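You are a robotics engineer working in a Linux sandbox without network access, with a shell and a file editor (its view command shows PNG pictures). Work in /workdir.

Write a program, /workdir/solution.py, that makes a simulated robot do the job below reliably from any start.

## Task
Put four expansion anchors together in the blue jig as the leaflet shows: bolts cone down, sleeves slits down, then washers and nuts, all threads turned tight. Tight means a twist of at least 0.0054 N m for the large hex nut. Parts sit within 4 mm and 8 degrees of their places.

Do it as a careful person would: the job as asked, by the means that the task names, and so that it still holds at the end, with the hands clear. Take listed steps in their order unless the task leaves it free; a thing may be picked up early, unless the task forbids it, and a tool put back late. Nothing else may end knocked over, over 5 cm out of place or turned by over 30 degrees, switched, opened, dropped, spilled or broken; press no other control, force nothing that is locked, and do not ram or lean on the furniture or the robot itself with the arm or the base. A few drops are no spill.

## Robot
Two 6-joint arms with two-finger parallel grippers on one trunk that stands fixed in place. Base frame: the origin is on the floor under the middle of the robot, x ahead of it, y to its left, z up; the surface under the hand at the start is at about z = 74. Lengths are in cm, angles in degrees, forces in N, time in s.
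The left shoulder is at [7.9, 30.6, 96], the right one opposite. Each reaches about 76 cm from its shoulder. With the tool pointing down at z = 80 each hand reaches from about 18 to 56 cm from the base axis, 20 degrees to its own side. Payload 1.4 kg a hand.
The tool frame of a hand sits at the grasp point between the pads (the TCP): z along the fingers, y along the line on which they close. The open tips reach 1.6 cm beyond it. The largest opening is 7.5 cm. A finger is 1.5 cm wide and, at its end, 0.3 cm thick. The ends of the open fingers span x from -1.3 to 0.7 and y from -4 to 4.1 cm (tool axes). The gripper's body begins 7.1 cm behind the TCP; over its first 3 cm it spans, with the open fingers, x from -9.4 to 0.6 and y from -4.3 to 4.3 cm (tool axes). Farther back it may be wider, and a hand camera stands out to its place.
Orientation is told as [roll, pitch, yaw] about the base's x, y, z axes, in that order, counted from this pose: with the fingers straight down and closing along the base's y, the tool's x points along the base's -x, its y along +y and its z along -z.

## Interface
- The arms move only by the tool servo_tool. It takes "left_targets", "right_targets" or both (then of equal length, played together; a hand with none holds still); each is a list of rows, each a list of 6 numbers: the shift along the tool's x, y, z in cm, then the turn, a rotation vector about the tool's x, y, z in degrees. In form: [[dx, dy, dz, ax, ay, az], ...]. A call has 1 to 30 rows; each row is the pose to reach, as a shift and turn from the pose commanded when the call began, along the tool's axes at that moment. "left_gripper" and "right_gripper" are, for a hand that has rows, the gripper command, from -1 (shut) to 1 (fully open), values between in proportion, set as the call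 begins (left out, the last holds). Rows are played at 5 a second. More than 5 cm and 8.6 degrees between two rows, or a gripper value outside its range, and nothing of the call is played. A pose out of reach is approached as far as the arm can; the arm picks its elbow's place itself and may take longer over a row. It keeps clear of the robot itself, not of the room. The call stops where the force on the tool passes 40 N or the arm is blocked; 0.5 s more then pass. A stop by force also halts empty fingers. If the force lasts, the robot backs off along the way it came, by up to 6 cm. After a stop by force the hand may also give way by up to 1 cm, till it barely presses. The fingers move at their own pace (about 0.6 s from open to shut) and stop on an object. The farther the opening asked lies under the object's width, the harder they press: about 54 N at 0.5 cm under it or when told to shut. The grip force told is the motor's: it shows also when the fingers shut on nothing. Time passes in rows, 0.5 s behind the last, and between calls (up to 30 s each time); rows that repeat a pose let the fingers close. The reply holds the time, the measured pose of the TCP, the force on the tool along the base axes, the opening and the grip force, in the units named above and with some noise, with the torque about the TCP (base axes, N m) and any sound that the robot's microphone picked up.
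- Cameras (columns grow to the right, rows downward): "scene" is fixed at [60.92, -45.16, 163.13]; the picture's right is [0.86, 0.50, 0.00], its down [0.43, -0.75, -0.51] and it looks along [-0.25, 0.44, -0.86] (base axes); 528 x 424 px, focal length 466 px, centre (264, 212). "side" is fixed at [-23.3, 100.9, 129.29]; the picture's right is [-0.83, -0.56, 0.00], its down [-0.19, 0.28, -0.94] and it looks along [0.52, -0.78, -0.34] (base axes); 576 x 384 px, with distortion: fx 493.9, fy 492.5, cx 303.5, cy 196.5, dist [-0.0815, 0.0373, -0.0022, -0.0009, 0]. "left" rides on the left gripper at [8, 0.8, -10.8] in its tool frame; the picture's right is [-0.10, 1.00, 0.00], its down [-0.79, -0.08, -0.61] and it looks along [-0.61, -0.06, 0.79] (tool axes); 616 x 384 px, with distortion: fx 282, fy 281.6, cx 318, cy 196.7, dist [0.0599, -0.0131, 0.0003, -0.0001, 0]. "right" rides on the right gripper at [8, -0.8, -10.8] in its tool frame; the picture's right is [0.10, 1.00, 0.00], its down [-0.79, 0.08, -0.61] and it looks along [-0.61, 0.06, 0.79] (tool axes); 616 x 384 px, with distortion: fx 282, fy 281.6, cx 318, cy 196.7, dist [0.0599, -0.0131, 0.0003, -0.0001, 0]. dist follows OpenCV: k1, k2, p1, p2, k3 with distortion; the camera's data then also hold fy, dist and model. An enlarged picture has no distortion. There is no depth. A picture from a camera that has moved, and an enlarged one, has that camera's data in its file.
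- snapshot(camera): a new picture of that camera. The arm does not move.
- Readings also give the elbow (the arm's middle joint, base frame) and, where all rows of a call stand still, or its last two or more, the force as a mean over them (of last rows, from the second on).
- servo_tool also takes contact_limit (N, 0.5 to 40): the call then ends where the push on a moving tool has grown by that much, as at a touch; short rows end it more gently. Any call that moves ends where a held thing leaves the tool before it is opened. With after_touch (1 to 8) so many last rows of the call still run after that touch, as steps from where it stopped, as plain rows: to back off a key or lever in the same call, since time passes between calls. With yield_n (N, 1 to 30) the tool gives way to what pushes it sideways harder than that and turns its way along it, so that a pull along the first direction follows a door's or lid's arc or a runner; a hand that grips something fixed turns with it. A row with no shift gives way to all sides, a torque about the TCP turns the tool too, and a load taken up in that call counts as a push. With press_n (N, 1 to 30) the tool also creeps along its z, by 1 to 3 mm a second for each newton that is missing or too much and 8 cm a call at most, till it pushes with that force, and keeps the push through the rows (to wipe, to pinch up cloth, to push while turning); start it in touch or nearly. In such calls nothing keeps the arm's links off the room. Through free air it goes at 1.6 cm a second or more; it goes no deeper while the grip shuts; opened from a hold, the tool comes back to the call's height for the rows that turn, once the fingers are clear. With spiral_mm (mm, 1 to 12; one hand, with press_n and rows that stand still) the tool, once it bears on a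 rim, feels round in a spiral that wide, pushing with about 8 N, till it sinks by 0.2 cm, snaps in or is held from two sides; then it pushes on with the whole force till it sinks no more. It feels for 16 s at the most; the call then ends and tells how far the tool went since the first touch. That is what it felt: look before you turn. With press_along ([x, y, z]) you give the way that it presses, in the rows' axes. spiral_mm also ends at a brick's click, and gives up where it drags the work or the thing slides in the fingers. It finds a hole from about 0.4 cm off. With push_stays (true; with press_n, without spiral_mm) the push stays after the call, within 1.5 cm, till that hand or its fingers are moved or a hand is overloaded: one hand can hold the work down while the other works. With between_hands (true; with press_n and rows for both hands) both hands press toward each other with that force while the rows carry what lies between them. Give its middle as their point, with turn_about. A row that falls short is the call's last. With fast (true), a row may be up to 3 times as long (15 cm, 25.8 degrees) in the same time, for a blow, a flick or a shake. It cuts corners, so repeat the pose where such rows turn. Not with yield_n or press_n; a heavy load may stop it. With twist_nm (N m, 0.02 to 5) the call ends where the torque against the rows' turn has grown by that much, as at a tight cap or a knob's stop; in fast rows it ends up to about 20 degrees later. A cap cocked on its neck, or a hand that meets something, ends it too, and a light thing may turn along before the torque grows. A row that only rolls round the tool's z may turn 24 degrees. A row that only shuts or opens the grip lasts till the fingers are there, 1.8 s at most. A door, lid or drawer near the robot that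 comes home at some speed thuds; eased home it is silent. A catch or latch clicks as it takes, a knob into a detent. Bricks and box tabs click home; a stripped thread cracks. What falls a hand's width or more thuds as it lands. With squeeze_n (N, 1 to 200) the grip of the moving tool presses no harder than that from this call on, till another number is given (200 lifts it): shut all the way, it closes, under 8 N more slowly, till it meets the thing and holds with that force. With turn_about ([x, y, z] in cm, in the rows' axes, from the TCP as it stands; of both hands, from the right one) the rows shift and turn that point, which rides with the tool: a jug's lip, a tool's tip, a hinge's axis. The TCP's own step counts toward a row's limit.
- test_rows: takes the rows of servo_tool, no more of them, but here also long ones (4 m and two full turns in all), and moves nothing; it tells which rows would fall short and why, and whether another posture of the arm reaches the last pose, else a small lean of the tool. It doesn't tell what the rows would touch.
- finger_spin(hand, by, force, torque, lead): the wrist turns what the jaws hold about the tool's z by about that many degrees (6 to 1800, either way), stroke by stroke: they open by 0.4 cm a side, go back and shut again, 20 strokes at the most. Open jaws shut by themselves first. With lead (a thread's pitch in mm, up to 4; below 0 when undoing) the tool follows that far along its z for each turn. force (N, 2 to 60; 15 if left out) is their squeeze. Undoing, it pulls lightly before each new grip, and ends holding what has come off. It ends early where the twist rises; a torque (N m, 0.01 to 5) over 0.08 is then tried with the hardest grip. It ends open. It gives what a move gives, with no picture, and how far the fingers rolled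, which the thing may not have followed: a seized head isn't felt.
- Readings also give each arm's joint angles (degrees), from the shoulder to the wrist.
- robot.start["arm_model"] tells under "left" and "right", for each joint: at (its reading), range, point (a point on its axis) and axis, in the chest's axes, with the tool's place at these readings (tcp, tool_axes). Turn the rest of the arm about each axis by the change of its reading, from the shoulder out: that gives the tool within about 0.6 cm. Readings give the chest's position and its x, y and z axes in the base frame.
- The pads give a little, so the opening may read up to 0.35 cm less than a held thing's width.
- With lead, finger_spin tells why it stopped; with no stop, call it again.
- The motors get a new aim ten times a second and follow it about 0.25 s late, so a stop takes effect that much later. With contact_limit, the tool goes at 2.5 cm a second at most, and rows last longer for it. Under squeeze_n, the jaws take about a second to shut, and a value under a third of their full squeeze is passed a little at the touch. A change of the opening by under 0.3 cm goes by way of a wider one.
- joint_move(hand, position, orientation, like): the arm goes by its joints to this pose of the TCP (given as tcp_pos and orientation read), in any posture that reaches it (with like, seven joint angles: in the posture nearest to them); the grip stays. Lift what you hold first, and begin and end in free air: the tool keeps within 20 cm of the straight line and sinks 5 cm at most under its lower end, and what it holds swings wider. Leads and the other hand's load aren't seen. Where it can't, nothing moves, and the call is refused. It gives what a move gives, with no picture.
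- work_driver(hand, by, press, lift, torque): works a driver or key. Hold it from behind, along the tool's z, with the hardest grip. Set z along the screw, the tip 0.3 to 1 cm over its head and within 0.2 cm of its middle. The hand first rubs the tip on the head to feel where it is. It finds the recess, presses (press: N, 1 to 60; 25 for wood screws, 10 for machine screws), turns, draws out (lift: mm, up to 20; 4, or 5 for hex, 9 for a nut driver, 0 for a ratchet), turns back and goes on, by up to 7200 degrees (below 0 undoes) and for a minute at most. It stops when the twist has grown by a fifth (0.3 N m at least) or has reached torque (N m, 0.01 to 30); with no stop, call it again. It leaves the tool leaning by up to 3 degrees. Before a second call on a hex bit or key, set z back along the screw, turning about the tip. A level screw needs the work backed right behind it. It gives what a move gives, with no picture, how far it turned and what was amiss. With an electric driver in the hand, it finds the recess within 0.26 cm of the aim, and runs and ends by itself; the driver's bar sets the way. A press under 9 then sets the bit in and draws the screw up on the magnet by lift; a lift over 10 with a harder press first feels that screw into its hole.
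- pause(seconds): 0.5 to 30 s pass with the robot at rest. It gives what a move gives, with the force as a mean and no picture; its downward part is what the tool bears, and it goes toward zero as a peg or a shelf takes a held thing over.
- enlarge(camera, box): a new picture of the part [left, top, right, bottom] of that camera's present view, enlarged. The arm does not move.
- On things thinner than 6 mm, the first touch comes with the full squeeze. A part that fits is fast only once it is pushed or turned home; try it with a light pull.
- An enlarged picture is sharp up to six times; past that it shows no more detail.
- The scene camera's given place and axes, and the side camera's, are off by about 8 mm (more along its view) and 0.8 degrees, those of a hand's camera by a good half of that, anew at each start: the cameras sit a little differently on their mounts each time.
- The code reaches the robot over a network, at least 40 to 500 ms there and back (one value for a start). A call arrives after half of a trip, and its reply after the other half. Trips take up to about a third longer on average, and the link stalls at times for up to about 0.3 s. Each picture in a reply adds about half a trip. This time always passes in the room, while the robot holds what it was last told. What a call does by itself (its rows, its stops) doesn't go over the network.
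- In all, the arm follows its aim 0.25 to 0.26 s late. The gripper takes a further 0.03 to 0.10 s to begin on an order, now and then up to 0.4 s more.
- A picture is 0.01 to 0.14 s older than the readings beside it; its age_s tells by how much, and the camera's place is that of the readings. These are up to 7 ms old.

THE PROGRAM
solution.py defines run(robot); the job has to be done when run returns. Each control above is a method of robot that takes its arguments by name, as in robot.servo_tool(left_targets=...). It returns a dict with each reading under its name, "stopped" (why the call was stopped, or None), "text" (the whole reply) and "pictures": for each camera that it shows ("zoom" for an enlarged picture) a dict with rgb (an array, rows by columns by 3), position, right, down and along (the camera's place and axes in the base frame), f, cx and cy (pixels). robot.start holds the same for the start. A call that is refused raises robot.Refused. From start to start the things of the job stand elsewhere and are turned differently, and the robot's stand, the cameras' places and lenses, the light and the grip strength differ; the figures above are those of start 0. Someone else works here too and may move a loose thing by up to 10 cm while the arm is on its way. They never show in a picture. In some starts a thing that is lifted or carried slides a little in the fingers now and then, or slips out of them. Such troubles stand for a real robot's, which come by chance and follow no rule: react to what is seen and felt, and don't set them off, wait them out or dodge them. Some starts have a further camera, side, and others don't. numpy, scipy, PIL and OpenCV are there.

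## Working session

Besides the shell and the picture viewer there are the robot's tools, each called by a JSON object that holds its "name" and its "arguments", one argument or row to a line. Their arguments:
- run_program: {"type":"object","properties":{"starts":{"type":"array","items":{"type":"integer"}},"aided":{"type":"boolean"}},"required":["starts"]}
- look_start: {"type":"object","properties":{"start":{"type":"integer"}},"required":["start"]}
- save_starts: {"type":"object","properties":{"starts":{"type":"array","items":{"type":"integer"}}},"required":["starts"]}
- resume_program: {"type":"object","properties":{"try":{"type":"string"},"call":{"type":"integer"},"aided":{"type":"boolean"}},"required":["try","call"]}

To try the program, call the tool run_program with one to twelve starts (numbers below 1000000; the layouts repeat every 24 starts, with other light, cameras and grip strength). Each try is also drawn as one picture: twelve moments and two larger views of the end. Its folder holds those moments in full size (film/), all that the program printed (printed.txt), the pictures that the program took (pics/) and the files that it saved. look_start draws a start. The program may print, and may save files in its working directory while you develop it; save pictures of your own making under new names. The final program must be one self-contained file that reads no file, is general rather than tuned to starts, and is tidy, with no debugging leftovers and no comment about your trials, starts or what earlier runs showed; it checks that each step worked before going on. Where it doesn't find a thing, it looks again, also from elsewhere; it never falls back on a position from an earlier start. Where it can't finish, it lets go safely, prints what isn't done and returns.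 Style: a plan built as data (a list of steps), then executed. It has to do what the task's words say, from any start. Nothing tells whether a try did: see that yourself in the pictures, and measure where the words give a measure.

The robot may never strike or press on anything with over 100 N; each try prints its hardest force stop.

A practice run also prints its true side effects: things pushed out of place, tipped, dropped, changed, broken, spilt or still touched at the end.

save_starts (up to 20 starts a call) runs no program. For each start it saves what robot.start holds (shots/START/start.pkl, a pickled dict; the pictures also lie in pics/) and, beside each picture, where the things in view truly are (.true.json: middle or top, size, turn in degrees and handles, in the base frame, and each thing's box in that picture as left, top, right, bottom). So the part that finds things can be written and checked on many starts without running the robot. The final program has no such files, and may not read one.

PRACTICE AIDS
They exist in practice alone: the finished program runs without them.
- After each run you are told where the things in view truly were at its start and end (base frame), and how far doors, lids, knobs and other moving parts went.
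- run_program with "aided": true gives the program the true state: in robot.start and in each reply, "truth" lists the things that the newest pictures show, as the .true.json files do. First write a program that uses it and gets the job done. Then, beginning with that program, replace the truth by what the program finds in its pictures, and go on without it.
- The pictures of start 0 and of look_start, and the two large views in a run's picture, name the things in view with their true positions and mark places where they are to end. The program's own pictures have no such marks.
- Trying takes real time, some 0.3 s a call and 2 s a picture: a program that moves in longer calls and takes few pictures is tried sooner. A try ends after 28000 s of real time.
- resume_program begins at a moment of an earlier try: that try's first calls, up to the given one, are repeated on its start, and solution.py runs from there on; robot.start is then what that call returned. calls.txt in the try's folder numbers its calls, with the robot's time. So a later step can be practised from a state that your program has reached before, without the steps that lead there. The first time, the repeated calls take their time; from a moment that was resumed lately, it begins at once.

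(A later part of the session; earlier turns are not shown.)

```bash
cd /workdir && cat dev/src/e_find.py dev/src/f_bench.py dev/src/g_plan.py
```

```text
# ------------------------------------------------------------------- finding

def doubt(T, about, turns, shifts):
    """The doubt in a pose for a Fit, from turns about a point and from shifts, in the room's axes."""
    R, lever = T[:3, :3].T, T[:3, 3] - about
    return np.array([np.r_[R @ turn, R @ np.cross(np.radians(turn), lever)] for turn in turns]
                    + [np.r_[0, 0, 0, R @ shift] for shift in shifts]).T


def camera_doubt(view, T, turn, shift):
    """The doubt in the camera's pose, as a doubt in the pose T of a thing that it sees."""
    return doubt(T, view.eye, turn * np.eye(3), shift * np.eye(3))


def dark_holes(view):
    """Pixels of dark round spots in the jig's deep blue."""
    red, green, blue = np.moveaxis(view.image, -1, 0)
    body = (blue > 1.35 * red) & (blue > 1.2 * green) & (blue > 25)
    around = cv2.morphologyEx(blue, cv2.MORPH_CLOSE, np.ones((35, 35), np.uint8))
    labels, _ = ndi.label((blue < 0.55 * around) & (view.hidden == 0))
    spots = []
    for index, box in enumerate(ndi.find_objects(labels), 1):
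        box = tuple(slice(max(s.start - 7, 0), s.stop + 7) for s in box)
        spot = labels[box] == index
        if not 20 < spot.sum() < 1200:
            continue
        rim = ndi.binary_dilation(spot, iterations=6) & ~ndi.binary_dilation(spot, iterations=2)
        if body[box][rim].mean() > 0.8:
            row, column = ndi.center_of_mass(spot)
            spots.append((column + box[1].start, row + box[0].start))
    return np.array(spots).reshape(-1, 2)


def spot_jig(view):
    """The empty jig, from a row of four holes anywhere in the picture, or None."""
    pixels = dark_holes(view)
    spots = view.on_level(pixels, JIG_TOP - 0.15)
    best = None
    for i, j in itertools.combinations(range(len(spots)), 2):
        if not 16.5 < norm(spots[j] - spots[i]) < 23.5:
            continue
        thirds = [spots[i] + (spots[j] - spots[i]) * k / 3 for k in (1, 2)]
        inner = [int(np.argmin(np.linalg.norm(spots - p, axis=1))) for p in thirds]
        if max(norm(spots[k] - p) for k, p in zip(inner, thirds)) > 1.0:
            continue
        guess = frame(rot(Z * bearing(spots[j] - spots[i])), (spots[i] + spots[j]) / 2 + 0.15 * Z)
        root = np.hstack([camera_doubt(view, guess, 3.0, 0.6), np.diag([0, 0, 9, 3, 3, 0])[:, 2:5]])
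        holes, seen = [(x, 0, -0.15) for x in HOLES], pixels[[i, *inner, j]]
        w = least_squares(lambda w: np.r_[w, 2 * (view.project(apply(guess @ nudge(root @ w), holes))
                                                  - seen).ravel()], np.zeros(9)).x
        fit = Fit(view, jig_shape(), guess @ nudge(root @ w), [3, 2, 2, 0.5, 0.5, 0.5])
        if fit.score > 0.55 and (best is None or fit.score > best.score):
            best = fit
    return best

def refit(view, shape, T, reach, turn, slack):
    """Finds a level thing again within `reach` cm and `turn` degrees of T.

    `slack` is the doubt in the camera's turn and shift.
    """
    yaws = np.linspace(-turn, turn, 2 * math.ceil(turn / 3) + 1)
    start = search(view, shape, [T @ frame(rot(Z * yaw)) for yaw in yaws], max(0.12, reach / 16),
                   reach * X, reach * Y)[1]
    root = np.hstack([camera_doubt(view, start, *slack), np.diag([0, 0, 2, 0.5, 0.5, 0])[:, 2:5]])
    return Fit(view, shape, start, root, (7, 5, 4, 3, 2, 2) if reach > 2 else (4, 3, 2, 2))


def table_cells(step):
    xs, ys = np.meshgrid(np.arange(8, 84, step), np.arange(-56, 80, step), indexing="ij")
    return np.stack([xs, ys, np.full(xs.shape, TABLE + 0.3)], -1)


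def steepness(view, cells):
    """How squarely a picture looks down on each cell; zero where it does not show it."""
    local = apply(inv(view.pose), cells)
    return view.shows(view.project(cells)) * (local[..., 2] > 5) * (view.eye[2] - TABLE) ** 2 / (local ** 2).sum(-1)


def table_tint(views):
    """The tint of the bare table in these pictures."""
    cells = table_cells(1.0)
    tints = np.vstack([view.sample(view.project(cells), view.tint())[steepness(view, cells) > 0.4]
                       for view in views])
    return np.median(tints[tints[:, 0] < np.percentile(tints[:, 0], 10) + 0.25], 0)


class TableMap:
    """The table from above: for each cell, how surely it is bare, blue or white."""

    STEP = 0.5

    def __init__(self, views):
        self.cells, wood = table_cells(self.STEP), table_tint(views)
        votes, weights = 0, 0
        for view in views:
            pixels, weight = view.project(self.cells), steepness(view, self.cells)
            blue, green = np.moveaxis(view.sample(pixels, view.tint()) - wood, -1, 0)
            bright = view.sample(pixels).min(-1) > 80
            votes = votes + weight * np.array([(abs(blue) < 0.22) & (abs(green) < 0.1), blue > 0.85,
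                                               (blue > 0.22) & (blue < 0.8) & bright])
            weights = weights + weight
        self.seen = weights > 0.1
        self.bare, self.blue, self.white = (votes / (weights + 0.01)).astype(np.float32)

    def best(self, patches, allowed, turn):
        """The level pose at which some patches, each (map, x0, x1, y0, y1), cover their maps best."""
        xs, ys = np.meshgrid(*[np.arange(-50, 51) * self.STEP] * 2, indexing="ij")
        found = []
        for yaw in np.arange(-turn, turn + 0.1, 2.0):
            x, y, _ = np.moveaxis(np.dstack([xs, ys, xs * 0]) @ rot(Z * yaw), -1, 0)
            score = 0
            for values, x0, x1, y0, y1 in patches:
                kernel = ((x > x0) & (x < x1) & (y > y0) & (y < y1)).astype(np.float32)
                score = score + cv2.filter2D(values, -1, kernel / kernel.sum(), borderType=cv2.BORDER_CONSTANT)
            score = score * allowed / len(patches)
            at = np.unravel_index(score.argmax(), score.shape)
            found.append((score[at], *self.cells[at][:2], yaw))
        score, x, y, yaw = max(found)
        return flat(x, y, yaw) if score > 0.55 else None

    def tray(self, name, allowed):
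        a, b = TRAY_HALF[name]
        inside = [(self.blue, x, x + a, y, y + b) for x in (-a, 0) for y in (-b, 0)]
        around = [(self.bare, -a - 2, -a, -b, b), (self.bare, a, a + 2, -b, b),
                  (self.bare, -a, a, -b - 2, -b), (self.bare, -a, a, b, b + 2)]
        return self.best(inside + around, allowed, 30)

    def leaflet(self):
        """The middle of the leaflet's front foot."""
        half = LEAFLET_HALF
        patches = [(self.white, 0, 2, -half, 0), (self.white, 0, 2, 0, half), (self.white, 0, 8, -half, half),
                   (self.bare, -2, 0, -half, half)]
        return self.best(patches, self.cells[..., 0] > 30, 20)

    def front(self):
        """The x of the table's near edge."""
        return self.cells[np.argmax((self.bare > 0.5).sum(1) * self.STEP > 15), 0, 0]


def scan(view, wood, shape, poses, count):
    """Places in a wide picture where a metal part may lie in one of the poses, the likeliest first."""
    blue = view.tint()[..., 0] - wood[0]
    bright = view.image.mean(-1) > 0.6 * cv2.blur(view.image.mean(-1), (31, 31))
    metal = ((blue > 0.2) & (blue < 0.9) & bright & (view.hidden == 0)).astype(np.uint8)
    metal = cv2.GaussianBlur(cv2.morphologyEx(metal, cv2.MORPH_OPEN, np.ones((2, 2))).astype(np.float32), (0, 0), 2.5)
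    maps = view.edge_maps(1.3) * np.clip(0.2 + 3 * metal, 0, 1) + 0.15 * metal
    maps[:, view.hidden > 0] = 0.05
    cells = table_cells(0.25)
    usable = (steepness(view, cells) > 0.3) & (view.sample(view.project(cells), cv2.dilate(metal, np.ones((9, 9)))) > 0.1)
    scores, cells = np.zeros((len(poses), *usable.shape)), cells * [1, 1, 0]
    for i, j in itertools.product(*(range(0, size, 32) for size in usable.shape)):
        tile = np.s_[i:i + 32, j:j + 32]
        places = cells[tile][usable[tile]]
        for score, T in zip(scores, poses if len(places) else []):
            score[tile][usable[tile]] = match(view, maps, shape, shifted(T, places[0]), places - places[0])
    best, found = scores.max(0), []
    while len(found) < count and best.max() > 0.13:
        i, j = np.unravel_index(best.argmax(), best.shape)
        found.append((best[i, j], shifted(poses[scores[:, i, j].argmax()], cells[i, j])))
        best[np.linalg.norm(cells - cells[i, j], axis=-1) < 2.2] = 0
    return found


def slits_at_origin(view, T):
    """Whether a sleeve's slits, which show as thin dark lines, are at the end taken as its origin."""
    eye = apply(inv(T), view.eye)
    around = np.array([level(bearing(eye) + angle) for angle in np.arange(-62, 63, 2)]) * KINDS["sleeve"].radius
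    marks = []
    for heights in (np.linspace(0.3, 2.1, 19), np.linspace(4.5, 6.3, 19)):
        strip = view.sample(view.project(apply(T, around + heights[:, None, None] * Z))).mean((0, 2))
        marks.append(np.log(strip + 5))
    lines = [(ndi.grey_closing(a - b, 11) - (a - b)).max() for a, b in (marks, marks[::-1])]
    return lines[0] > lines[1]


def tip_depth(view, nut):
    """How far the bolt's end lies under the top of the nut, from its rim in the nut's bore."""
    maps, depths = view.edge_maps(1.5), np.arange(-0.3, 0.9, 0.02)
    T = shifted(nut, Z * NUT_HEIGHT)
    scores = match(view, maps, lambda eye: ring(0.45, 0, 40), T, -depths[:, None] * Z)
    return float(depths[scores.argmax()])


# ----------------------------------------------------------------- the bench

@dataclass(eq=False)
class Thing:
    kind: str
    pose: np.ndarray

    @property
    def place(self):
        return self.pose[:3, 3]


class Part(Thing):
    @property
    def middle(self):
        return apply(self.pose, Z * KINDS[self.kind].length / 2)

    @property
    def lying(self):
        return abs(self.pose[2, 2]) < 0.6

    @property
    def hull(self):
        return apply(self.pose, drum(KINDS[self.kind].radius, 0, KINDS[self.kind].length))


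def lying_pose(kind, middle, yaw):
    """The pose of a part on its side, with the end that goes up pointing along `yaw`."""
    return frame(rot(Z * yaw) @ rot(Y * 90), middle) @ frame(p=-Z * KINDS[kind].length / 2)


def tray_load(tray):
    """The parts that a tray is made to hold, each in its cradle, on its peg or on the rail."""
    steps = np.arange(4) - 1.5
    if tray.kind == "bolt tray":
        return [Part("bolt", tray.pose @ lying_pose("bolt", (4.4 * k, 0, 2.0), -90)) for k in steps]
    return [Part(kind, tray.pose @ frame(p=(x, 4.6 * k, z))) for k in steps
            for kind, x, z in (("sleeve", 6.0, TRAY_FLOOR), ("washer", 0.0, 1.25))]


def tray_blocks(name):
    """A tray's rims and fittings, each as x, y, half sizes and height."""
    (a, b), steps = TRAY_HALF[name], np.arange(4) - 1.5
    blocks = [block for s in (-1, 1) for block in ((s * (a - 0.2), 0, 0.2, b, TRAY_RIM),
                                                   (0, s * (b - 0.2), a, 0.2, TRAY_RIM))]
    if name == "bolt tray":
        return blocks + [(4.4 * k, y, 1.0, 0.4, 2.0) for k in steps for y in (-2.9, 1.7)]
    return blocks + [(0, 0, 0.5, 8.8, 1.25)] + [(6.0, 4.6 * k, 0.6, 0.6, 2.0) for k in steps]


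@functools.lru_cache(None)
def hand_balls(gap):
    """Balls that outline the hand, each as x, y, z and radius, in tool axes."""
    balls = [(8.3, 0, -11.5, 2.8), (-4.4, 0, -13, 4.5), (-4.4, 0, -18, 5.0)]
    for z in (TIP, 1.2, 0.8, 0.3, -0.4, -1.2, -2.5, -4.0, -5.5):
        thick = np.interp(-z, (-TIP, 1.06, 7.1), (0.3, 0.78, 3.35))
        balls += [(x, side * (gap / 2 + out), z, 0) for x in np.linspace(-0.75 - 0.84 * (TIP - z), 0.48, 5)
                  for side in (-1, 1) for out in (0, thick)]
    balls += [(x, y * wide, z, 0) for x in np.linspace(-9.4, 0.7, 5) for y in np.linspace(-1, 1, 5)
              for z, wide in ((-7.1, 4.3), (-10.0, 6.0))]
    return np.array(balls)


def beside(points, blocks):
    """Level distance from each point to each block; below zero inside."""
    dx, dy = points[..., None, 0] - blocks[:, 0], points[..., None, 1] - blocks[:, 1]
    a = abs(dx * blocks[:, 2] + dy * blocks[:, 3]) - blocks[:, 4]
    b = abs(dy * blocks[:, 2] - dx * blocks[:, 3]) - blocks[:, 5]
    return np.hypot(np.maximum(a, 0), np.maximum(b, 0)) + np.minimum(np.maximum(a, b), 0)


def room(T, balls, blocks):
    """The least distance between some balls, carried at T, and the blocks."""
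    points = apply(T, balls[:, :3])
    side, over = beside(points, blocks), points[:, 2:] - blocks[:, 6]
    distance = np.hypot(np.maximum(side, 0), np.maximum(over, 0)) + np.minimum(np.maximum(side, over), 0)
    return (distance - balls[:, 3:]).min()


def rise(T, balls, blocks, margin):
    """How far some balls, carried at T, must go up to pass over the blocks."""
    points, radii = apply(T, balls[:, :3]), balls[:, 3:] + margin
    return max(0.0, ((blocks[:, 6] + radii - points[:, 2:]) * (beside(points, blocks) < radii)).max())


def block(T, x, y, a, b, height):
    """An upright box on the table: its middle, the direction of its x, its half sizes, its top."""
    return (*apply(T, (x, y, 0))[:2], T[0, 0], T[1, 0], a, b, TABLE + height)


class Bench:
    """What is known of the things on the table."""

    def __init__(self):
        self.jig = self.leaflet = self.front = None
        self.trays, self.loose = [], []
        self.fitted = [[] for _ in HOLES]

    def hole(self, index, height=0.0):
        return apply(self.jig.pose, (HOLES[index], 0, height))

    def parts(self, kind):
        return [part for part in self.loose if part.kind == kind]

    def tray_at(self, point, margin=0.0):
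        for tray in self.trays:
            if (abs(apply(inv(tray.pose), point)[:2]) < np.add(TRAY_HALF[tray.kind], margin)).all():
                return tray
        return None

    def floor(self, point):
        """The height of the surface that a part rests on there."""
        if (abs(apply(inv(self.jig.pose), point)[:2]) < (JIG_LENGTH / 2, JIG_WIDTH / 2)).all():
            return JIG_TOP
        return TABLE + (TRAY_FLOOR if self.tray_at(point) else 0.0)

    def move(self, thing, T):
        """Gives the jig or a tray a new level pose; what lies on a tray goes along."""
        T = flat(*T[:2, 3], yaw_of(T), thing.place[2])
        for part in self.loose:
            if self.tray_at(part.middle) is thing:
                part.pose = T @ inv(thing.pose) @ part.pose
        thing.pose = T

    def shape(self, thing):
        if thing.kind == "jig":
            return jig_shape([k for k, parts in enumerate(self.fitted) if not parts])
        return tray_shape(thing.kind)

    def anchor_hulls(self):
        return [self.hole(k) + drum(max(KINDS[kind].radius for kind in parts), 0, BOLT_TIP)
                for k, parts in enumerate(self.fitted) if parts]

    def jig_hull(self):
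        return apply(self.jig.pose, box_corners(JIG_LENGTH / 2, JIG_WIDTH / 2, -JIG_HEIGHT, 0))

    def leaflet_hull(self):
        return apply(self.leaflet, [(x, s * LEAFLET_HALF, z) for s in (-1, 1) for x, z in ((0, 0), (9, 28), (18, 0))])

    def anchor_blocks(self, but=None):
        radii = {k: max(KINDS[kind].radius for kind in parts) for k, parts in enumerate(self.fitted) if parts}
        return [block(self.jig.pose, HOLES[k], 0, radius, radius, JIG_HEIGHT + BOLT_TIP + 0.1)
                for k, radius in radii.items() if k != but]

    def blocks(self, but=None, floors=True):
        """Everything as upright boxes, but for one thing or the anchor in one hole."""
        everywhere = np.eye(4)
        if self.leaflet is None:
            return np.array([block(everywhere, 0, 0, 200, 200, 10), block(everywhere, 155, 0, 100, 200, 30)])
        blocks = [block(self.leaflet, 9, 0, 9 - 0.3 * z, LEAFLET_HALF, z + 4) for z in range(0, 28, 4)]
        if floors:
            blocks.append(block(everywhere, 0, 0, 200, 200, -0.5))
            blocks += [block(tray.pose, 0, 0, *TRAY_HALF[tray.kind], TRAY_FLOOR - 0.5) for tray in self.trays]
        blocks += [block(tray.pose, *row) for tray in self.trays for row in tray_blocks(tray.kind)]
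        if but is not self.jig:
            blocks += [block(self.jig.pose, 0, 0, JIG_LENGTH / 2, JIG_WIDTH / 2, JIG_HEIGHT)] + self.anchor_blocks(but)
        for part in self.loose:
            if part is not but:
                T = flat(*part.middle[:2], bearing(part.pose[:3, 2 if part.lying else 0]))
                blocks.append(block(T, 0, 0, *apply(inv(T), part.hull).max(0)))
        return np.array(blocks)


# ------------------------------------------------------------------ planning

PAD = np.array([(0.48, 0, -6.0), (0.48, 0, TIP), (-0.75, 0, TIP), (-7.1, 0, -6.0)])
FIRST_TURN = 120                # degrees by which the thread is started


def viewpoint(at, heading, lean, distance):
    """The tool pose from which a place shows in the free part of the hand's picture."""
    R = attitude(heading, lean)
    return frame(R, at - R @ (distance * rot(-Y * 22) @ Z + (8, 0, -10.7)))


@functools.lru_cache(None)
def pad_point(lean, under):
    """The middle of a leaning pad at a height over its lowest corner, in tool axes."""
    R = attitude(0, lean)
    corners = PAD @ R.T
    low = corners[:, 2].argmin()
    height = corners[low, 2] + under
    middle = np.mean([np.interp(height, edge[:, 2], edge[:, 0]) for edge in (corners[low::-1], corners[low:])])
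    return R.T @ (middle, 0, height)


def grasp_choices(part, floor):
    """How a part may be taken. Each choice comes with its cost: headings, leans, rolls about the
    heading, then holds (the height on the part's axis, and how far the tips go under it)."""
    if part.lying:
        along = {"bolt": 4.8, "sleeve": 4.6}.get(part.kind, KINDS[part.kind].length / 2)
        clear = apply(part.pose, Z * along)[2] - floor
        down = bearing(-part.pose[:3, 2])
        return ({down: 0, down + 180: 0.5}, {40: 0, 30: 0.3, 50: 0.3, 15: 0.8},
                {0: 0, 12: 0.3, -12: 0.3, 24: 0.8, -24: 0.8},
                {(along, round(min(1.15, clear - 0.15), 1)): 0, (along, round(min(0.7, clear - 0.35), 1)): 0.4})
    if part.kind == "nut":
        return ({yaw_of(part.pose) + 60 * k: 0 for k in range(6)},
                {0: 0, 10: 0.1, 20: 0.3, 32: 0.6, 45: 1.0, -12: 0.4}, {0: 0},
                {(0.65, 0.45): 0, (0.8, 0.35): 0.5, (0.9, 0.2): 1.6})
    headings = {heading: 0 for heading in range(0, 360, 15)}
    if part.kind == "washer":
        hold = (0.12, 0.45) if part.place[2] - floor > 0.5 else (0.2, 0.2)
        return headings, {0: 0, 12: 0.1, 24: 0.3, 36: 0.6, 48: 1.0}, {0: 0}, {hold: 0}
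    return (headings, {20: 0, 10: 0.2, 30: 0.2, 0: 0.5, 42: 0.6}, {0: 0},
            {(KINDS[part.kind].length - 1.0, 1.0): 0})


@dataclass
class Grasp:
    cost: float
    arm: Arm
    pose: np.ndarray
    gap: float
    clear: float        # from this far above it, the fingers are over the part


def grasps(bench, arms, part):
    """The grasps of a part that the arms can make, the best first."""
    kind = KINDS[part.kind]
    headings, leans, rolls, holds = grasp_choices(part, bench.floor(part.middle))
    blocks = bench.blocks(but=part)
    blocks = blocks[beside(part.middle, blocks) < 24]
    variants = sorted((cost + 1.5 * abs(offset) + 0.3 * (spare < 1), hold, offset, kind.width + spare)
                      for hold, cost in holds.items() for offset in (0, 0.25, -0.25, 0.45, -0.45)
                      for spare in (1.6, 0.8))
    found = []
    for heading, lean, roll in itertools.product(headings, leans, rolls):
        R = rot(level(heading) * roll) @ attitude(heading, lean)

        def pose(hold, offset):
            return frame(R, apply(part.pose, Z * hold[0]) + offset * level(heading) - R @ pad_point(lean, hold[1]))

        T = pose(*variants[0][1:3])
        clear = part.hull[:, 2].max() - apply(T, PAD)[:, 2].min()
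        eases = {arm: arm.ease(shifted(T, Z * (clear + 4))) for arm in arms}
        eases = {arm: min(ease, arm.ease(T)) for arm, ease in eases.items() if ease > 0}
        best = (np.inf,)
        for cost, hold, offset, gap in variants if eases else []:
            if cost < best[0]:
                T = pose(hold, offset)
                space = min(room(T, hand_balls(width), blocks) for width in (gap, kind.width))
                best = min(best, (cost + 5 * max(0.0, 0.4 - space) + 15 * max(0.0, 0.1 - space), hold, offset, gap))
        for arm, ease in eases.items():
            T = pose(*best[1:3])
            cost = (best[0] + headings[heading] + leans[lean] + rolls[roll] + 0.06 * max(0, 14 - ease)
                    + 0.25 * (apart(arm.tool, T)[1] > 8) + 0.002 * abs(wrap(heading - bearing(part.middle - arm.base))))
            if ease > 0 and best[0] < 9:
                found.append(Grasp(cost, arm, T, best[3], clear))
    return sorted(found, key=lambda grasp: grasp.cost)


def mouth_height(kind):
    """The height over the jig at which a part first meets what it goes into or onto."""
    return 0.0 if kind == "bolt" else BOLT_TIP


def placing(bench, arm, kind, held, hole):
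    """The best tool pose that stands a held part at the mouth of its place, or None.

    From there the hand must be able to take it down to its seat and to give a nut its first turn.
    """
    blocks, balls = bench.blocks(but=hole), hand_balls(KINDS[kind].width + 1.6)
    mouth, poses, scores = bench.hole(hole, mouth_height(kind)), [], []
    for yaw in range(0, 360, 15):
        T = flat(*mouth[:2], yaw, mouth[2]) @ inv(held)
        deep = shifted(T, Z * (KINDS[kind].seat - mouth_height(kind)))
        space = room(deep, balls, blocks)
        ease = min(arm.ease(deep), arm.ease(shifted(T, Z * KINDS[kind].hover))) if space > 0.3 else -90
        poses.append(T)
        scores.append(min(ease, 30) + 4 * min(space, 2.5) if ease > 1 else -90)
    scores = np.min([np.roll(scores, k) for k in range(FIRST_TURN // 15 + 1 if kind == "nut" else 1)], 0)
    return poses[scores.argmax()] if scores.max() > 0 else None


def jig_routes(bench, arm, goals):
    """Ways to slide the jig to one of some goals, the best first, each with the parts in its way.

    A goal is a cost, x, y and the turn from where the jig stands; a way is rows of x, y and yaw.
    """
    start = np.array([*bench.jig.place[:2], yaw_of(bench.jig.pose)])
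    areas = [(tray.pose, 0, *TRAY_HALF[tray.kind]) for tray in bench.trays] + [(bench.leaflet, 9, 9, LEAFLET_HALF)]
    blocks = np.array([block(T, x, 0, a, b, 1) for T, x, a, b in areas])
    corners = np.vstack([apply(T, box_corners(a, b, 0, 0)[::2] + x * X) for T, x, a, b in areas])
    parts = [part for part in bench.loose if not bench.tray_at(part.middle)]
    spots = np.vstack([corners] + [part.middle for part in parts])
    sizes = np.array([KINDS[part.kind].length / 2 * part.lying + KINDS[part.kind].radius for part in parts])
    rim = [(x, y) for x in np.linspace(-1, 1, 3) * JIG_LENGTH / 2 for y in (-JIG_WIDTH / 2, JIG_WIDTH / 2)]

    def spaces(states):
        """The room between the jig and the fixed things, and between it and each loose part."""
        rows = states.reshape(-1, 3)
        c, s = np.cos(np.radians(rows[:, 2])), np.sin(np.radians(rows[:, 2]))
        points = np.array([(rows[:, 0] + x * c - y * s, rows[:, 1] + x * s + y * c) for x, y in rim]).transpose(2, 0, 1)
        near = beside(spots, np.c_[rows[:, :2], c, s, np.tile((JIG_LENGTH / 2, JIG_WIDTH / 2), (len(rows), 1))]).T
        fixed = np.min([beside(points, blocks).min((1, 2)), near[:, :len(corners)].min(1),
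                        points[..., 0].min(1) - max(bench.front - 5, 12), rows[:, 0] - bench.front - 4], 0)
        return fixed.reshape(states.shape[:-1]), (near[:, len(corners):] - sizes).reshape(*states.shape[:-1], -1)

    def costs(ways):
        fixed, loose = spaces(ways)
        hit = loose.min(1) < np.minimum(1.3, loose_now - 0.2)
        roll = ways[..., 2] - np.degrees(np.arctan2(ways[..., 1] - arm.base[1], ways[..., 0] - arm.base[0]))
        roll = np.minimum(*(abs(wrap(roll + heading)).max(1) for heading in (0, 180)))
        return (20 * np.maximum(min(1.2, fixed_now) - fixed.min(1), 0) + 0.5 * (np.maximum(3 - fixed, 0) ** 2).mean(1)
                + np.where(hit, 1.2, 0.5 * np.maximum(np.minimum(2.5, loose_now) - loose.min(1), 0)).sum(1)
                + np.maximum(roll - 106, 0)), hit

    fixed_now, loose_now = spaces(start)
    ends = np.array([(x, y, start[2] + turn) for _, x, y, turn in goals])
    prices = np.array([goal[0] for goal in goals])
    order = np.argsort(prices + costs(ends[:, None])[0])
    bends = np.array(list(itertools.product((0.3, 0.7), range(-12, 13, 3), range(-12, 13, 3), np.linspace(0, 1, 5))))
    found, shares = [], np.linspace(0, 1, 15)[:, None]
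    for side in (-1, 1):
        for k in [k for k in order if side * goals[k][3] >= 0][:4]:
            vias = start + np.c_[bends[:, :1] * (ends[k] - start)[:2] + bends[:, 1:3], bends[:, 3] * goals[k][3]]
            ways = np.concatenate([start + (vias[:, None] - start) * shares,
                                   vias[:, None] + (ends[k] - vias[:, None]) * shares[1:]], 1)
            cost, hit = costs(ways)
            cost += prices[k] + 0.03 * np.linalg.norm(np.diff(ways, axis=1) * (1, 1, 0.3), axis=2).sum(1)
            found += [(cost[i], ways[i], list(itertools.compress(parts, hit[i]))) for i in np.argsort(cost)[:60:6]]
    return [(way, parts) for cost, way, parts in sorted(found, key=lambda route: route[0]) if cost < 30]


def jig_grip(bench, arm, way):
    """A hold on the jig, in its own axes, with which the arm can follow a way; or None."""
    blocks, anchors, balls = bench.blocks(but=bench.jig), bench.anchor_blocks(), hand_balls(FULL_GAP)
    ends = [flat(*way[k], JIG_TOP) for k in (0, -1)]
    for along, lean in sorted(itertools.product((0, 3, -3, 6, -6), (0, 10, 22)), key=lambda c: abs(c[0]) + c[1] / 4):
        for heading, depth in itertools.product((0, 180), (2.2, 1.7, 1.3)):
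            R = attitude(heading, lean)
            grip = frame(R, (along, 0, -0.4 * depth) - R @ pad_point(lean, 0.6 * depth))
            if (min(room(T @ grip, balls, blocks) for T in ends) > 0.2
                    and (not anchors or room(ends[0] @ grip, balls, np.array(anchors)) > 0.6)
                    and all(arm.ease(shifted(T @ grip, Z * 8)) > 0 for T in ends)
                    and all(arm.ease(flat(*state, JIG_TOP) @ grip) > 4 for state in way[::4])):
                return grip
    return None
```

```bash
cd /workdir && cat dev/src/h_scout.py dev/src/j_run.py dev/src/x_dev.py
```

```text
# -------------------------------------------------------- moving and looking

# First views of the table, each as the place looked at, the heading and the lean.
OVERVIEW = [((40, 22), 0, 0), ((42, 46), 0, 10), ((51, 22), 0, 22), ((48, -6), -50, 28), ((32, 6), -90, 5)]
SECOND_VIEWS = [((36, 8), -40, 0), ((34, 34), 40, 0), ((46, 10), -20, 15), ((44, 32), -70, 0), ((32, 20), -110, 0),
                ((34, -6), -70, 22)]
# Ways to look at one thing, each as the turn from facing it and the lean.
AROUND = [(0, 0), (60, 0), (-60, 0), (0, 30), (95, 10), (-95, 10), (45, 30), (-45, 30), (25, 45), (-25, 15),
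          (25, 15), (-25, 45)]
TILES = list(itertools.product((29, 45, 60), (-24, 1, 26, 51)))
GOOD = 0.6          # the least score of a fit that is believed


def rest_poses(kind):
    """The ways in which a part may rest on the table, each with its middle over the origin."""
    if kind == "nut":
        return [flat(0, 0, 0), flat(0, 0, 30)]
    if kind == "washer":
        return [flat(0, 0)]
    middle = Z * (TABLE + (0.7 if kind == "bolt" else 0.8))
    return [lying_pose(kind, middle, yaw) for yaw in range(0, 180, 10)] + [flat(0, 0)] * (kind == "sleeve")


class Scout:
    """Moves the hands about the bench and finds the things on it."""

    def __init__(self, robot):
        self.robot = robot
        self.left, self.right = self.arms = [Arm(robot, side) for side in ("left", "right")]
        self.bench = Bench()
        self.missed = np.array([42.0, -3.0, TABLE])      # where to begin a search

    # -- moving

    def fly(self, arm, goal, gap=None):
        """Goes to a pose, rising over whatever is on the way."""
        blocks, balls = self.bench.blocks(), hand_balls(round(max(arm.gap, gap or 0), 1))
        if arm.load:
            balls = np.vstack([balls, np.pad(arm.load.hull, ((0, 0), (0, 1)))])
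        for _ in range(2):
            ways, lifts = [], []
            for T in arm.sweep(goal):
                inward = unit((arm.base - T[:3, 3]) * (1, 1, 0))
                for pull in (0, 2, -2, 4, 6, -4, 8, 11, 14, 0):
                    way = shifted(T, inward * pull)
                    lift = rise(way, balls, blocks, 2.0)
                    if lift < 17 and arm.ease(shifted(way, Z * lift)) > -5:
                        break
                ways.append(way)
                lifts.append(lift)
            ways = [shifted(way, Z * lift) for way, lift in zip(ways, ndi.maximum_filter1d(lifts, 3))]
            arm.lag = np.zeros(3)
            arrived = arm.play(ways[:1] + ways + ways[-1:] + [goal, goal], gap)
            self.check_load(arm)
            if arrived or apart(arm.tool, goal)[0] < 1:
                return
        raise Trouble(f"the {arm.side} hand was stopped on its way")

    def rest(self, arm):
        if not arm.resting:
            self.fly(arm, frame(attitude(20 * arm.sign), (28, 39 * arm.sign, 98)))
            arm.resting = True

    def travel(self, arm, goal, gap=None):
        self.rest(self.right if arm is self.left else self.left)
        self.fly(arm, goal, gap)

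    def check_load(self, arm):
        if arm.load and arm.gap < KINDS[arm.load.kind].width - 0.55:
            kind, arm.load, self.missed = arm.load.kind, None, arm.place
            raise Trouble(f"the {kind} slipped out of the fingers")

    def vantages(self, arm, at, ways, distances):
        """Poses from which an arm can look at a place, one at most for each way of looking."""
        blocks, facing = self.bench.blocks(), bearing(at - arm.base)
        for turn, lean in ways:
            for distance in distances:
                T = viewpoint(at, facing + turn, lean, distance)
                if room(T, hand_balls(3.0), blocks) > 2.5 and arm.ease(T) > 4:
                    yield T
                    break

    def face(self, arm, at, distance, turn=0):
        """Takes a picture of a place, as squarely from above as the arm can; None if it is too far."""
        ways = sorted(itertools.product((0, 25, -25, 55, -55), range(0, 50, 8)), key=lambda w: abs(w[0]) / 3 + w[1])
        for T in self.vantages(arm, at, [(turn + more, lean) for more, lean in ways], (distance, distance + 5)):
            self.travel(arm, T, None if arm.load else 0.4)
            return arm.look()
        return None

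    # -- the jig and the trays

    def see(self, arm, view, thing, reach=1.2, turn=3, slack=(1.0, 0.3)):
        """The fit of the jig or a tray in a picture, or None."""
        hulls = self.bench.anchor_hulls() + ([apply(view.tool, arm.load.hull)] if arm.load else [])
        if thing is not self.bench.jig:
            view, hulls = view.blueness(), hulls + [self.bench.jig_hull()]
        view = view.without(hulls, 0.2)
        fit = refit(view, self.bench.shape(thing), thing.pose, reach, turn, slack)
        return fit if fit.score > GOOD and fit.count > 45 else None

    def circle(self, arm, thing, count, rough):
        """Sights a thing from several sides, for the calibration. Returns the pictures."""
        views, found = [], 0
        for T in self.vantages(arm, thing.place, AROUND, (30, 37, 45)):
            self.travel(arm, T, 0.4)
            views.append(arm.look())
            fit = self.see(arm, views[-1], thing, *((7, 9, (3.5, 0.7)) if rough else (2.5, 6, (2.0, 0.5))))
            if fit:
                arm.note(views[-1], thing, fit)
                found += 1
                if found == count:
                    break
        return views

    def calibrate(self, arm):
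        """The left arm sets the places of things; the right arm keeps to them."""
        if len(arm.sightings) < 2:
            raise Trouble(f"the {arm.side} camera has seen too little to calibrate its arm")
        for _ in range(2):
            poses, misses = arm.calibrate(*((10, 3) if arm is self.left else (0.7, 0.4)))
            arm.sightings = list(itertools.compress(arm.sightings, misses < 8))
            if misses.max() < 8 or not arm.sightings:
                break
        if np.median(misses) > 4:
            raise Trouble(f"the sightings of the {arm.side} camera do not agree")
        for thing, T in poses.items():
            self.bench.move(thing, T)

    def find_again(self, arm, thing):
        """Looks about for the jig or a tray that is not where it was."""
        for turn in (0, 60, -60):
            view = self.face(arm, thing.place, 38, turn)
            fit = view and self.see(arm, view, thing, 13, 45)
            if fit:
                self.bench.move(thing, fit.pose)
                return
        raise Trouble(f"the {thing.kind} was not found again")

    def see_jig(self, arm):
        """The jig's pose as the hand's camera shows it from where it is."""
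        fit = self.see(arm, arm.look(), self.bench.jig)
        if not fit:
            self.find_again(arm, self.bench.jig)
            raise Trouble("the jig was not seen where it had been")
        self.bench.move(self.bench.jig, fit.pose)
        return fit.pose

    def survey(self):
        """Calibrates both arms and finds everything on the table."""
        left, right = self.arms
        bench = self.bench = Bench()
        for arm in self.arms:
            arm.sightings = []
            if arm.gap < FULL_GAP - 0.2:
                arm.grip(FULL_GAP)
            if arm.find_fingers() < 0.75:
                self.rest(arm)
                arm.find_fingers()
        views, fit = [], None
        for at, heading, lean in OVERVIEW + SECOND_VIEWS:
            if fit and len(views) >= len(OVERVIEW):
                break
            self.travel(left, viewpoint(np.r_[at, TABLE], heading, lean, 34), 0.4)
            views.append(left.look())
            fit = spot_jig(views[-1]) or fit
        if not fit:
            raise Trouble("the jig was not found")
        bench.jig = Thing("jig", flat(*fit.place[:2], yaw_of(fit.pose), JIG_TOP))
        views += self.circle(left, bench.jig, 5, rough=True)
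        self.calibrate(left)
        for view in views:
            left.locate(view)

        table, left.wood = TableMap(views), table_tint(views)
        sides = {"bolt tray": table.cells[..., 1] > 18, "sleeve tray": table.cells[..., 1] < 18}
        trays, leaflet = [Thing(name, table.tray(name, side)) for name, side in sides.items()], table.leaflet()
        if leaflet is None or any(tray.pose is None for tray in trays):
            raise Trouble("the trays and the leaflet were not all found")
        bench.trays, bench.leaflet, bench.front = trays, leaflet, table.front()
        bench.loose = [part for tray in trays for part in tray_load(tray)]
        for view, tray in itertools.product(views[:len(OVERVIEW)], trays):
            fit = self.see(left, view, tray, 2.5, 6, (2.0, 0.5))
            if fit and fit.count > 110:
                left.note(view, tray, fit)
        self.circle(left, trays[0], 3, rough=False)
        self.calibrate(left)

        views = self.circle(right, trays[1], 5, rough=True)
        self.calibrate(right)
        right.wood = table_tint(views)
        self.hunt("nut", len(HOLES))

    # -- the parts

    def examine(self, arm, part, reach, turn):
        """Looks closely for a part within `reach` cm and `turn` degrees of its pose, and corrects that."""
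        kind, middle = KINDS[part.kind], part.middle
        view = arm.look(part.hull, reach + 0.3)
        step = 3 if part.lying else 6
        yaws = list(range(-turn, turn + 1, step)) if part.lying or part.kind == "nut" else [0]
        starts = []
        for flip in (0, 180) if part.lying and part.kind == "bolt" else (0,):
            poses = [turned(part.pose, middle, Z * (yaw + flip)) for yaw in yaws]
            starts.append(search(view, kind.shape, poses, max(0.06, reach / 20), reach * X, reach * Y)[1])
        fit = max((Fit(view, kind.shape, T, doubt(T, apply(T, Z * kind.length / 2), (0.5 * X, 0.5 * Y, 5 * Z),
                                                  (0.4 * X, 0.4 * Y, 0.08 * Z))) for T in starts),
                  key=lambda fit: fit.score)
        if fit.score < GOOD or fit.count < 25:
            return False
        part.pose = fit.pose if part.lying else flat(*fit.place[:2], yaw_of(fit.pose), fit.place[2])
        if part.lying and part.kind == "sleeve" and not slits_at_origin(view, part.pose):
            part.pose = turned(part.pose, part.middle, Z * 180)
        return True

    def spot(self, arm, view, kind, wanted):
        """Adds the parts of a kind that a wide picture, just taken, shows and that are not yet known."""
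        bench = self.bench
        known = bench.anchor_hulls() + [bench.jig_hull(), bench.leaflet_hull()] + [part.hull for part in bench.loose]
        for _, T in scan(view.without(known, 0.35), arm.wood, KINDS[kind].shape, rest_poses(kind), 4):
            part = Part(kind, T)
            part.pose = shifted(T, Z * (bench.floor(part.middle) - TABLE))
            if (len(bench.parts(kind)) < wanted and self.examine(arm, part, 1.0, 9 if part.lying else 30)
                    and all(norm(part.middle - other.middle) > 1.2 for other in bench.loose)):
                bench.loose.append(part)

    def hunt(self, kind, wanted, turns=(0,)):
        """Looks over the table, tile by tile, until so many loose parts of a kind are known."""
        for turn in turns:
            tiles = [np.r_[tile, TABLE] for tile in TILES]
            arm = self.left if self.missed[1] > 12 else self.right
            while tiles and len(self.bench.parts(kind)) < wanted:
                owners = [self.left if tile[1] > 12 else self.right for tile in tiles]
                k = np.argmin([norm(tile - self.missed) + 22 * (owner is not arm) for tile, owner in zip(tiles, owners)])
                arm, at = owners[k], tiles.pop(k)
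                view = self.face(arm, at, 27, turn)
                if view:
                    self.spot(arm, view, kind, wanted)


# ------------------------------------------------------------------ the plan

PLAN = ([("survey",), ("fetch_jig",)]
        + [("fit", kind, hole) for kind in ("bolt", "sleeve", "washer") for hole in range(len(HOLES))]
        + [step for hole in range(len(HOLES)) for step in (("fit", "nut", hole), ("tighten", hole))]
        + [("return_jig",), ("inspect",)])
ATTEMPTS = 8


def describe(step):
    return " ".join(str(word).replace("_", " ") for word in step)


def attempt(job, step):
    """Does one step, trying again after trouble. Tells whether it is done."""
    for job.failures in range(ATTEMPTS):
        try:
            if job.failures:
                job.recover()
            getattr(job, step[0])(*step[1:])
            return True
        except (Trouble, job.robot.Refused) as trouble:
            print(f"{describe(step)}: {trouble}")
    return False


def run(robot):
    job = Fitter(robot)
    undone = list(itertools.dropwhile(functools.partial(attempt, job), PLAN))
    attempt(job, ("withdraw",))
    print("Not done: " + ", ".join(map(describe, undone)) if undone else "All four anchors are together and tight.")

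import pickle, time, sys, os
np.set_printoptions(suppress=True,precision=2,linewidth=170)
class _D: log=None; n=0; k=0; t=0; t0=time.time(); depth=0; rb=None; pics=True
def log(*a):
    if _D.log: print(f'{_D.n:4d} {_D.t:5.0f}s',' '*_D.depth+' '.join(str(x) for x in a).replace('\n',' '),file=_D.log,flush=True)
def say(*a): print(*a); log(*a)
class Logged:
    def __init__(s,robot,n=0):
        s.r=robot; s.start=robot.start; s.Refused=robot.Refused; _D.n=n; _D.rb=s; _D.log=open('log.txt','w'); os.makedirs('fits',exist_ok=True); s.truth=None
    def __getattr__(s,name):
        def call(**kw):
            try: r=getattr(s.r,name)(**kw)
            except s.Refused as e: log('REFUSED',name,e); raise
            _D.n+=1; _D.t=r.get('time',_D.t); s.last=r; s.truth=r.get('truth',s.truth)
            extra=[l for l in r['text'].split('\n') if not l.startswith(('left_','right_','time','chest')) and 'joints allow' not in l and l.strip()]
            if name not in('snapshot','enlarge') and (r.get('stopped') or extra): log(f'[{name}]',r.get('stopped') or '',' '.join(extra)[:400])
            return r
        return call
def _caller(k=2):
    f=sys._getframe(k); names=[]
    while f and len(names)<2:
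        if not f.f_code.co_name.startswith(('<','_')): names.append(f.f_code.co_name)
        f=f.f_back
    return '<'.join(names)
_fit=Fit.__init__; _search=search
def _fitlog(self,views,shape,*a,**k):
    _fit(self,views,shape,*a,**k)
    if not _D.log: return
    v=views[-1] if isinstance(views,list) else views; _D.k+=1; who=_caller(); u=unnudge(self.pose)
    log(f'fit#{_D.k} {who} {self.score:.2f} n{self.count} at',u[3:],f'yaw {yaw_of(self.pose):.0f} tilt {math.degrees(math.acos(min(1,self.pose[2,2]))):.1f}',f's{getattr(_D,"s",0):.2f}')
    im=v.rgb.copy(); im[v.hidden>0]=im[v.hidden>0]*.75+np.array([0,40,0])
    for p in outline(v,shape,self.pose)[1]: cv2.circle(im,tuple(np.round(p).astype(int).tolist()),1,(255,0,0),-1)
    cv2.putText(im,f'#{_D.k} {who} {self.score:.2f}',(3,14),0,.5,(255,255,0),1,cv2.LINE_AA)
    cv2.imwrite(f'fits/{_D.k:04d}.jpg',im[...,::-1],[cv2.IMWRITE_JPEG_QUALITY,85])
Fit.__init__=_fitlog
def search(*a):
    r=_search(*a); _D.s=r[0]
    if _caller().startswith('start_thread'): log('search',round(r[0],2),r[1][:3,3])
    return r
def _brief(x):
    if isinstance(x,Arm): return x.side
    if isinstance(x,Thing): return f'{x.kind}@{x.middle if isinstance(x,Part) else x.place}'
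    if isinstance(x,Grasp): return f'grasp({x.arm.side} {_brief(x.pose)} gap {x.gap:.1f} cost {x.cost:.1f})'
    if isinstance(x,np.ndarray) and x.shape==(4,4): return f'{x[:3,3]}h{bearing(-x[:3,0]):.0f}l{math.degrees(math.asin(np.clip(-x[2,0],-1,1))):.0f}'
    if isinstance(x,(tuple,list)): return '('+', '.join(_brief(y) for y in x[:4])+')'
    if isinstance(x,(View,Fit)) or callable(x): return type(x).__name__
    if isinstance(x,dict): return '('+', '.join(_brief(y) for y in x.values())+')'
    if isinstance(x,float): return f'{x:.2f}'
    return str(x)
def _trace(owner,name,result=False,quiet=False):
    f=getattr(owner,name) if owner else globals()[name]
    def _g(*a,**k):
        if not quiet: log(name,*[_brief(x) for x in a[1:]]); _D.depth+=1
        try: r=f(*a,**k)
        finally: _D.depth-=not quiet
        if result: log(name,'->',_brief(r))
        return r
    if owner: setattr(owner,name,_g)
    else: globals()[name]=_g
for _n in'fly circle find_again hunt pick put set_down tighten slide release'.split(): _trace(Fitter,_n)
for _n in'choose aim lower slide_on start_thread seated'.split(): _trace(Fitter,_n,True,True)
_trace(Arm,'calibrate',True,True); _trace(None,'tip_depth',True,True); _trace(None,'slits_at_origin',True,True)
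_grip=Arm.grip; _scan=scan; _feel=Fitter.feel
def _griplog(s,gap,**k): _grip(s,gap,**k); log(f'grip {gap:.1f} -> {s.gap:.2f} at',s.place,'lag',s.lag)
Arm.grip=_griplog
def scan(*a):
    r=_scan(*a); log('scan',*[f'{s:.2f}{T[:2,3]}' for s,T in r]); return r
def _feellog(s,arm,view):
    b=arm.load.pose; _feel(s,arm,view); d=arm.load.pose; log('felt shift',d[:3,3]-b[:3,3],'turn',unrot(d[:3,:3]@b[:3,:3].T))
Fitter.feel=_feellog
def _pack(x,memo):
    if isinstance(x,(Arm,Thing,Bench,Fitter)):
        if id(x) not in memo:
            memo[id(x)]=d={'__c':type(x).__name__}; d.update({k:_pack(v,memo) for k,v in x.__dict__.items() if k!='robot'})
        return memo[id(x)]
    if isinstance(x,(list,tuple)): return type(x)(_pack(y,memo) for y in x)
    return x
def _unpack(x,memo,robot):
    if isinstance(x,dict) and '__c' in x:
        if id(x) not in memo:
            c=globals()[x['__c']]; memo[id(x)]=o=c.__new__(c); o.__dict__.update({k:_unpack(v,memo,robot) for k,v in x.items() if k!='__c'})
            if isinstance(o,(Arm,Fitter)): o.robot=robot
        return memo[id(x)]
    if isinstance(x,(list,tuple)): return type(x)(_unpack(y,memo,robot) for y in x)
    return x
_attempt=attempt; _run=run; _print=print
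def attempt(job,step):
    k=PLAN.index(step) if step in PLAN else 99
    pickle.dump((_D.n,_pack(job,{})),open(f'ck{k:02d}.pkl','wb')); log(f'===== step {k}',step,f'real {time.time()-_D.t0:.0f} cpu {time.process_time():.0f}')
    return _attempt(job,step)
def print(*a,**k):
    _print(*a,**k)
    if not k: log('PRINT',*a)
def revive(robot,run,k):
    import glob
    n,d=pickle.load(open(glob.glob(f'/workdir/runs/{run}/ck{k:02d}.pkl')[0],'rb')); robot=Logged(robot,n) if robot else None
    job=_unpack(d,{},robot)
    if robot:
        for a in job.arms: a.take(robot.start)
    return job
def steps(job,a,b):
    for step in PLAN[a:b]:
        if not attempt(job,step): break
    pickle.dump((_D.n,_pack(job,{})),open(f'ck{b:02d}.pkl','wb')); print(f'calls {_D.n} sim {_D.t:.0f} real {time.time()-_D.t0:.0f} cpu {time.process_time():.0f}')
def run(robot):
    _run(Logged(robot)); print(f'calls {_D.n} sim {_D.t:.0f} real {time.time()-_D.t0:.0f} cpu {time.process_time():.0f}')
```

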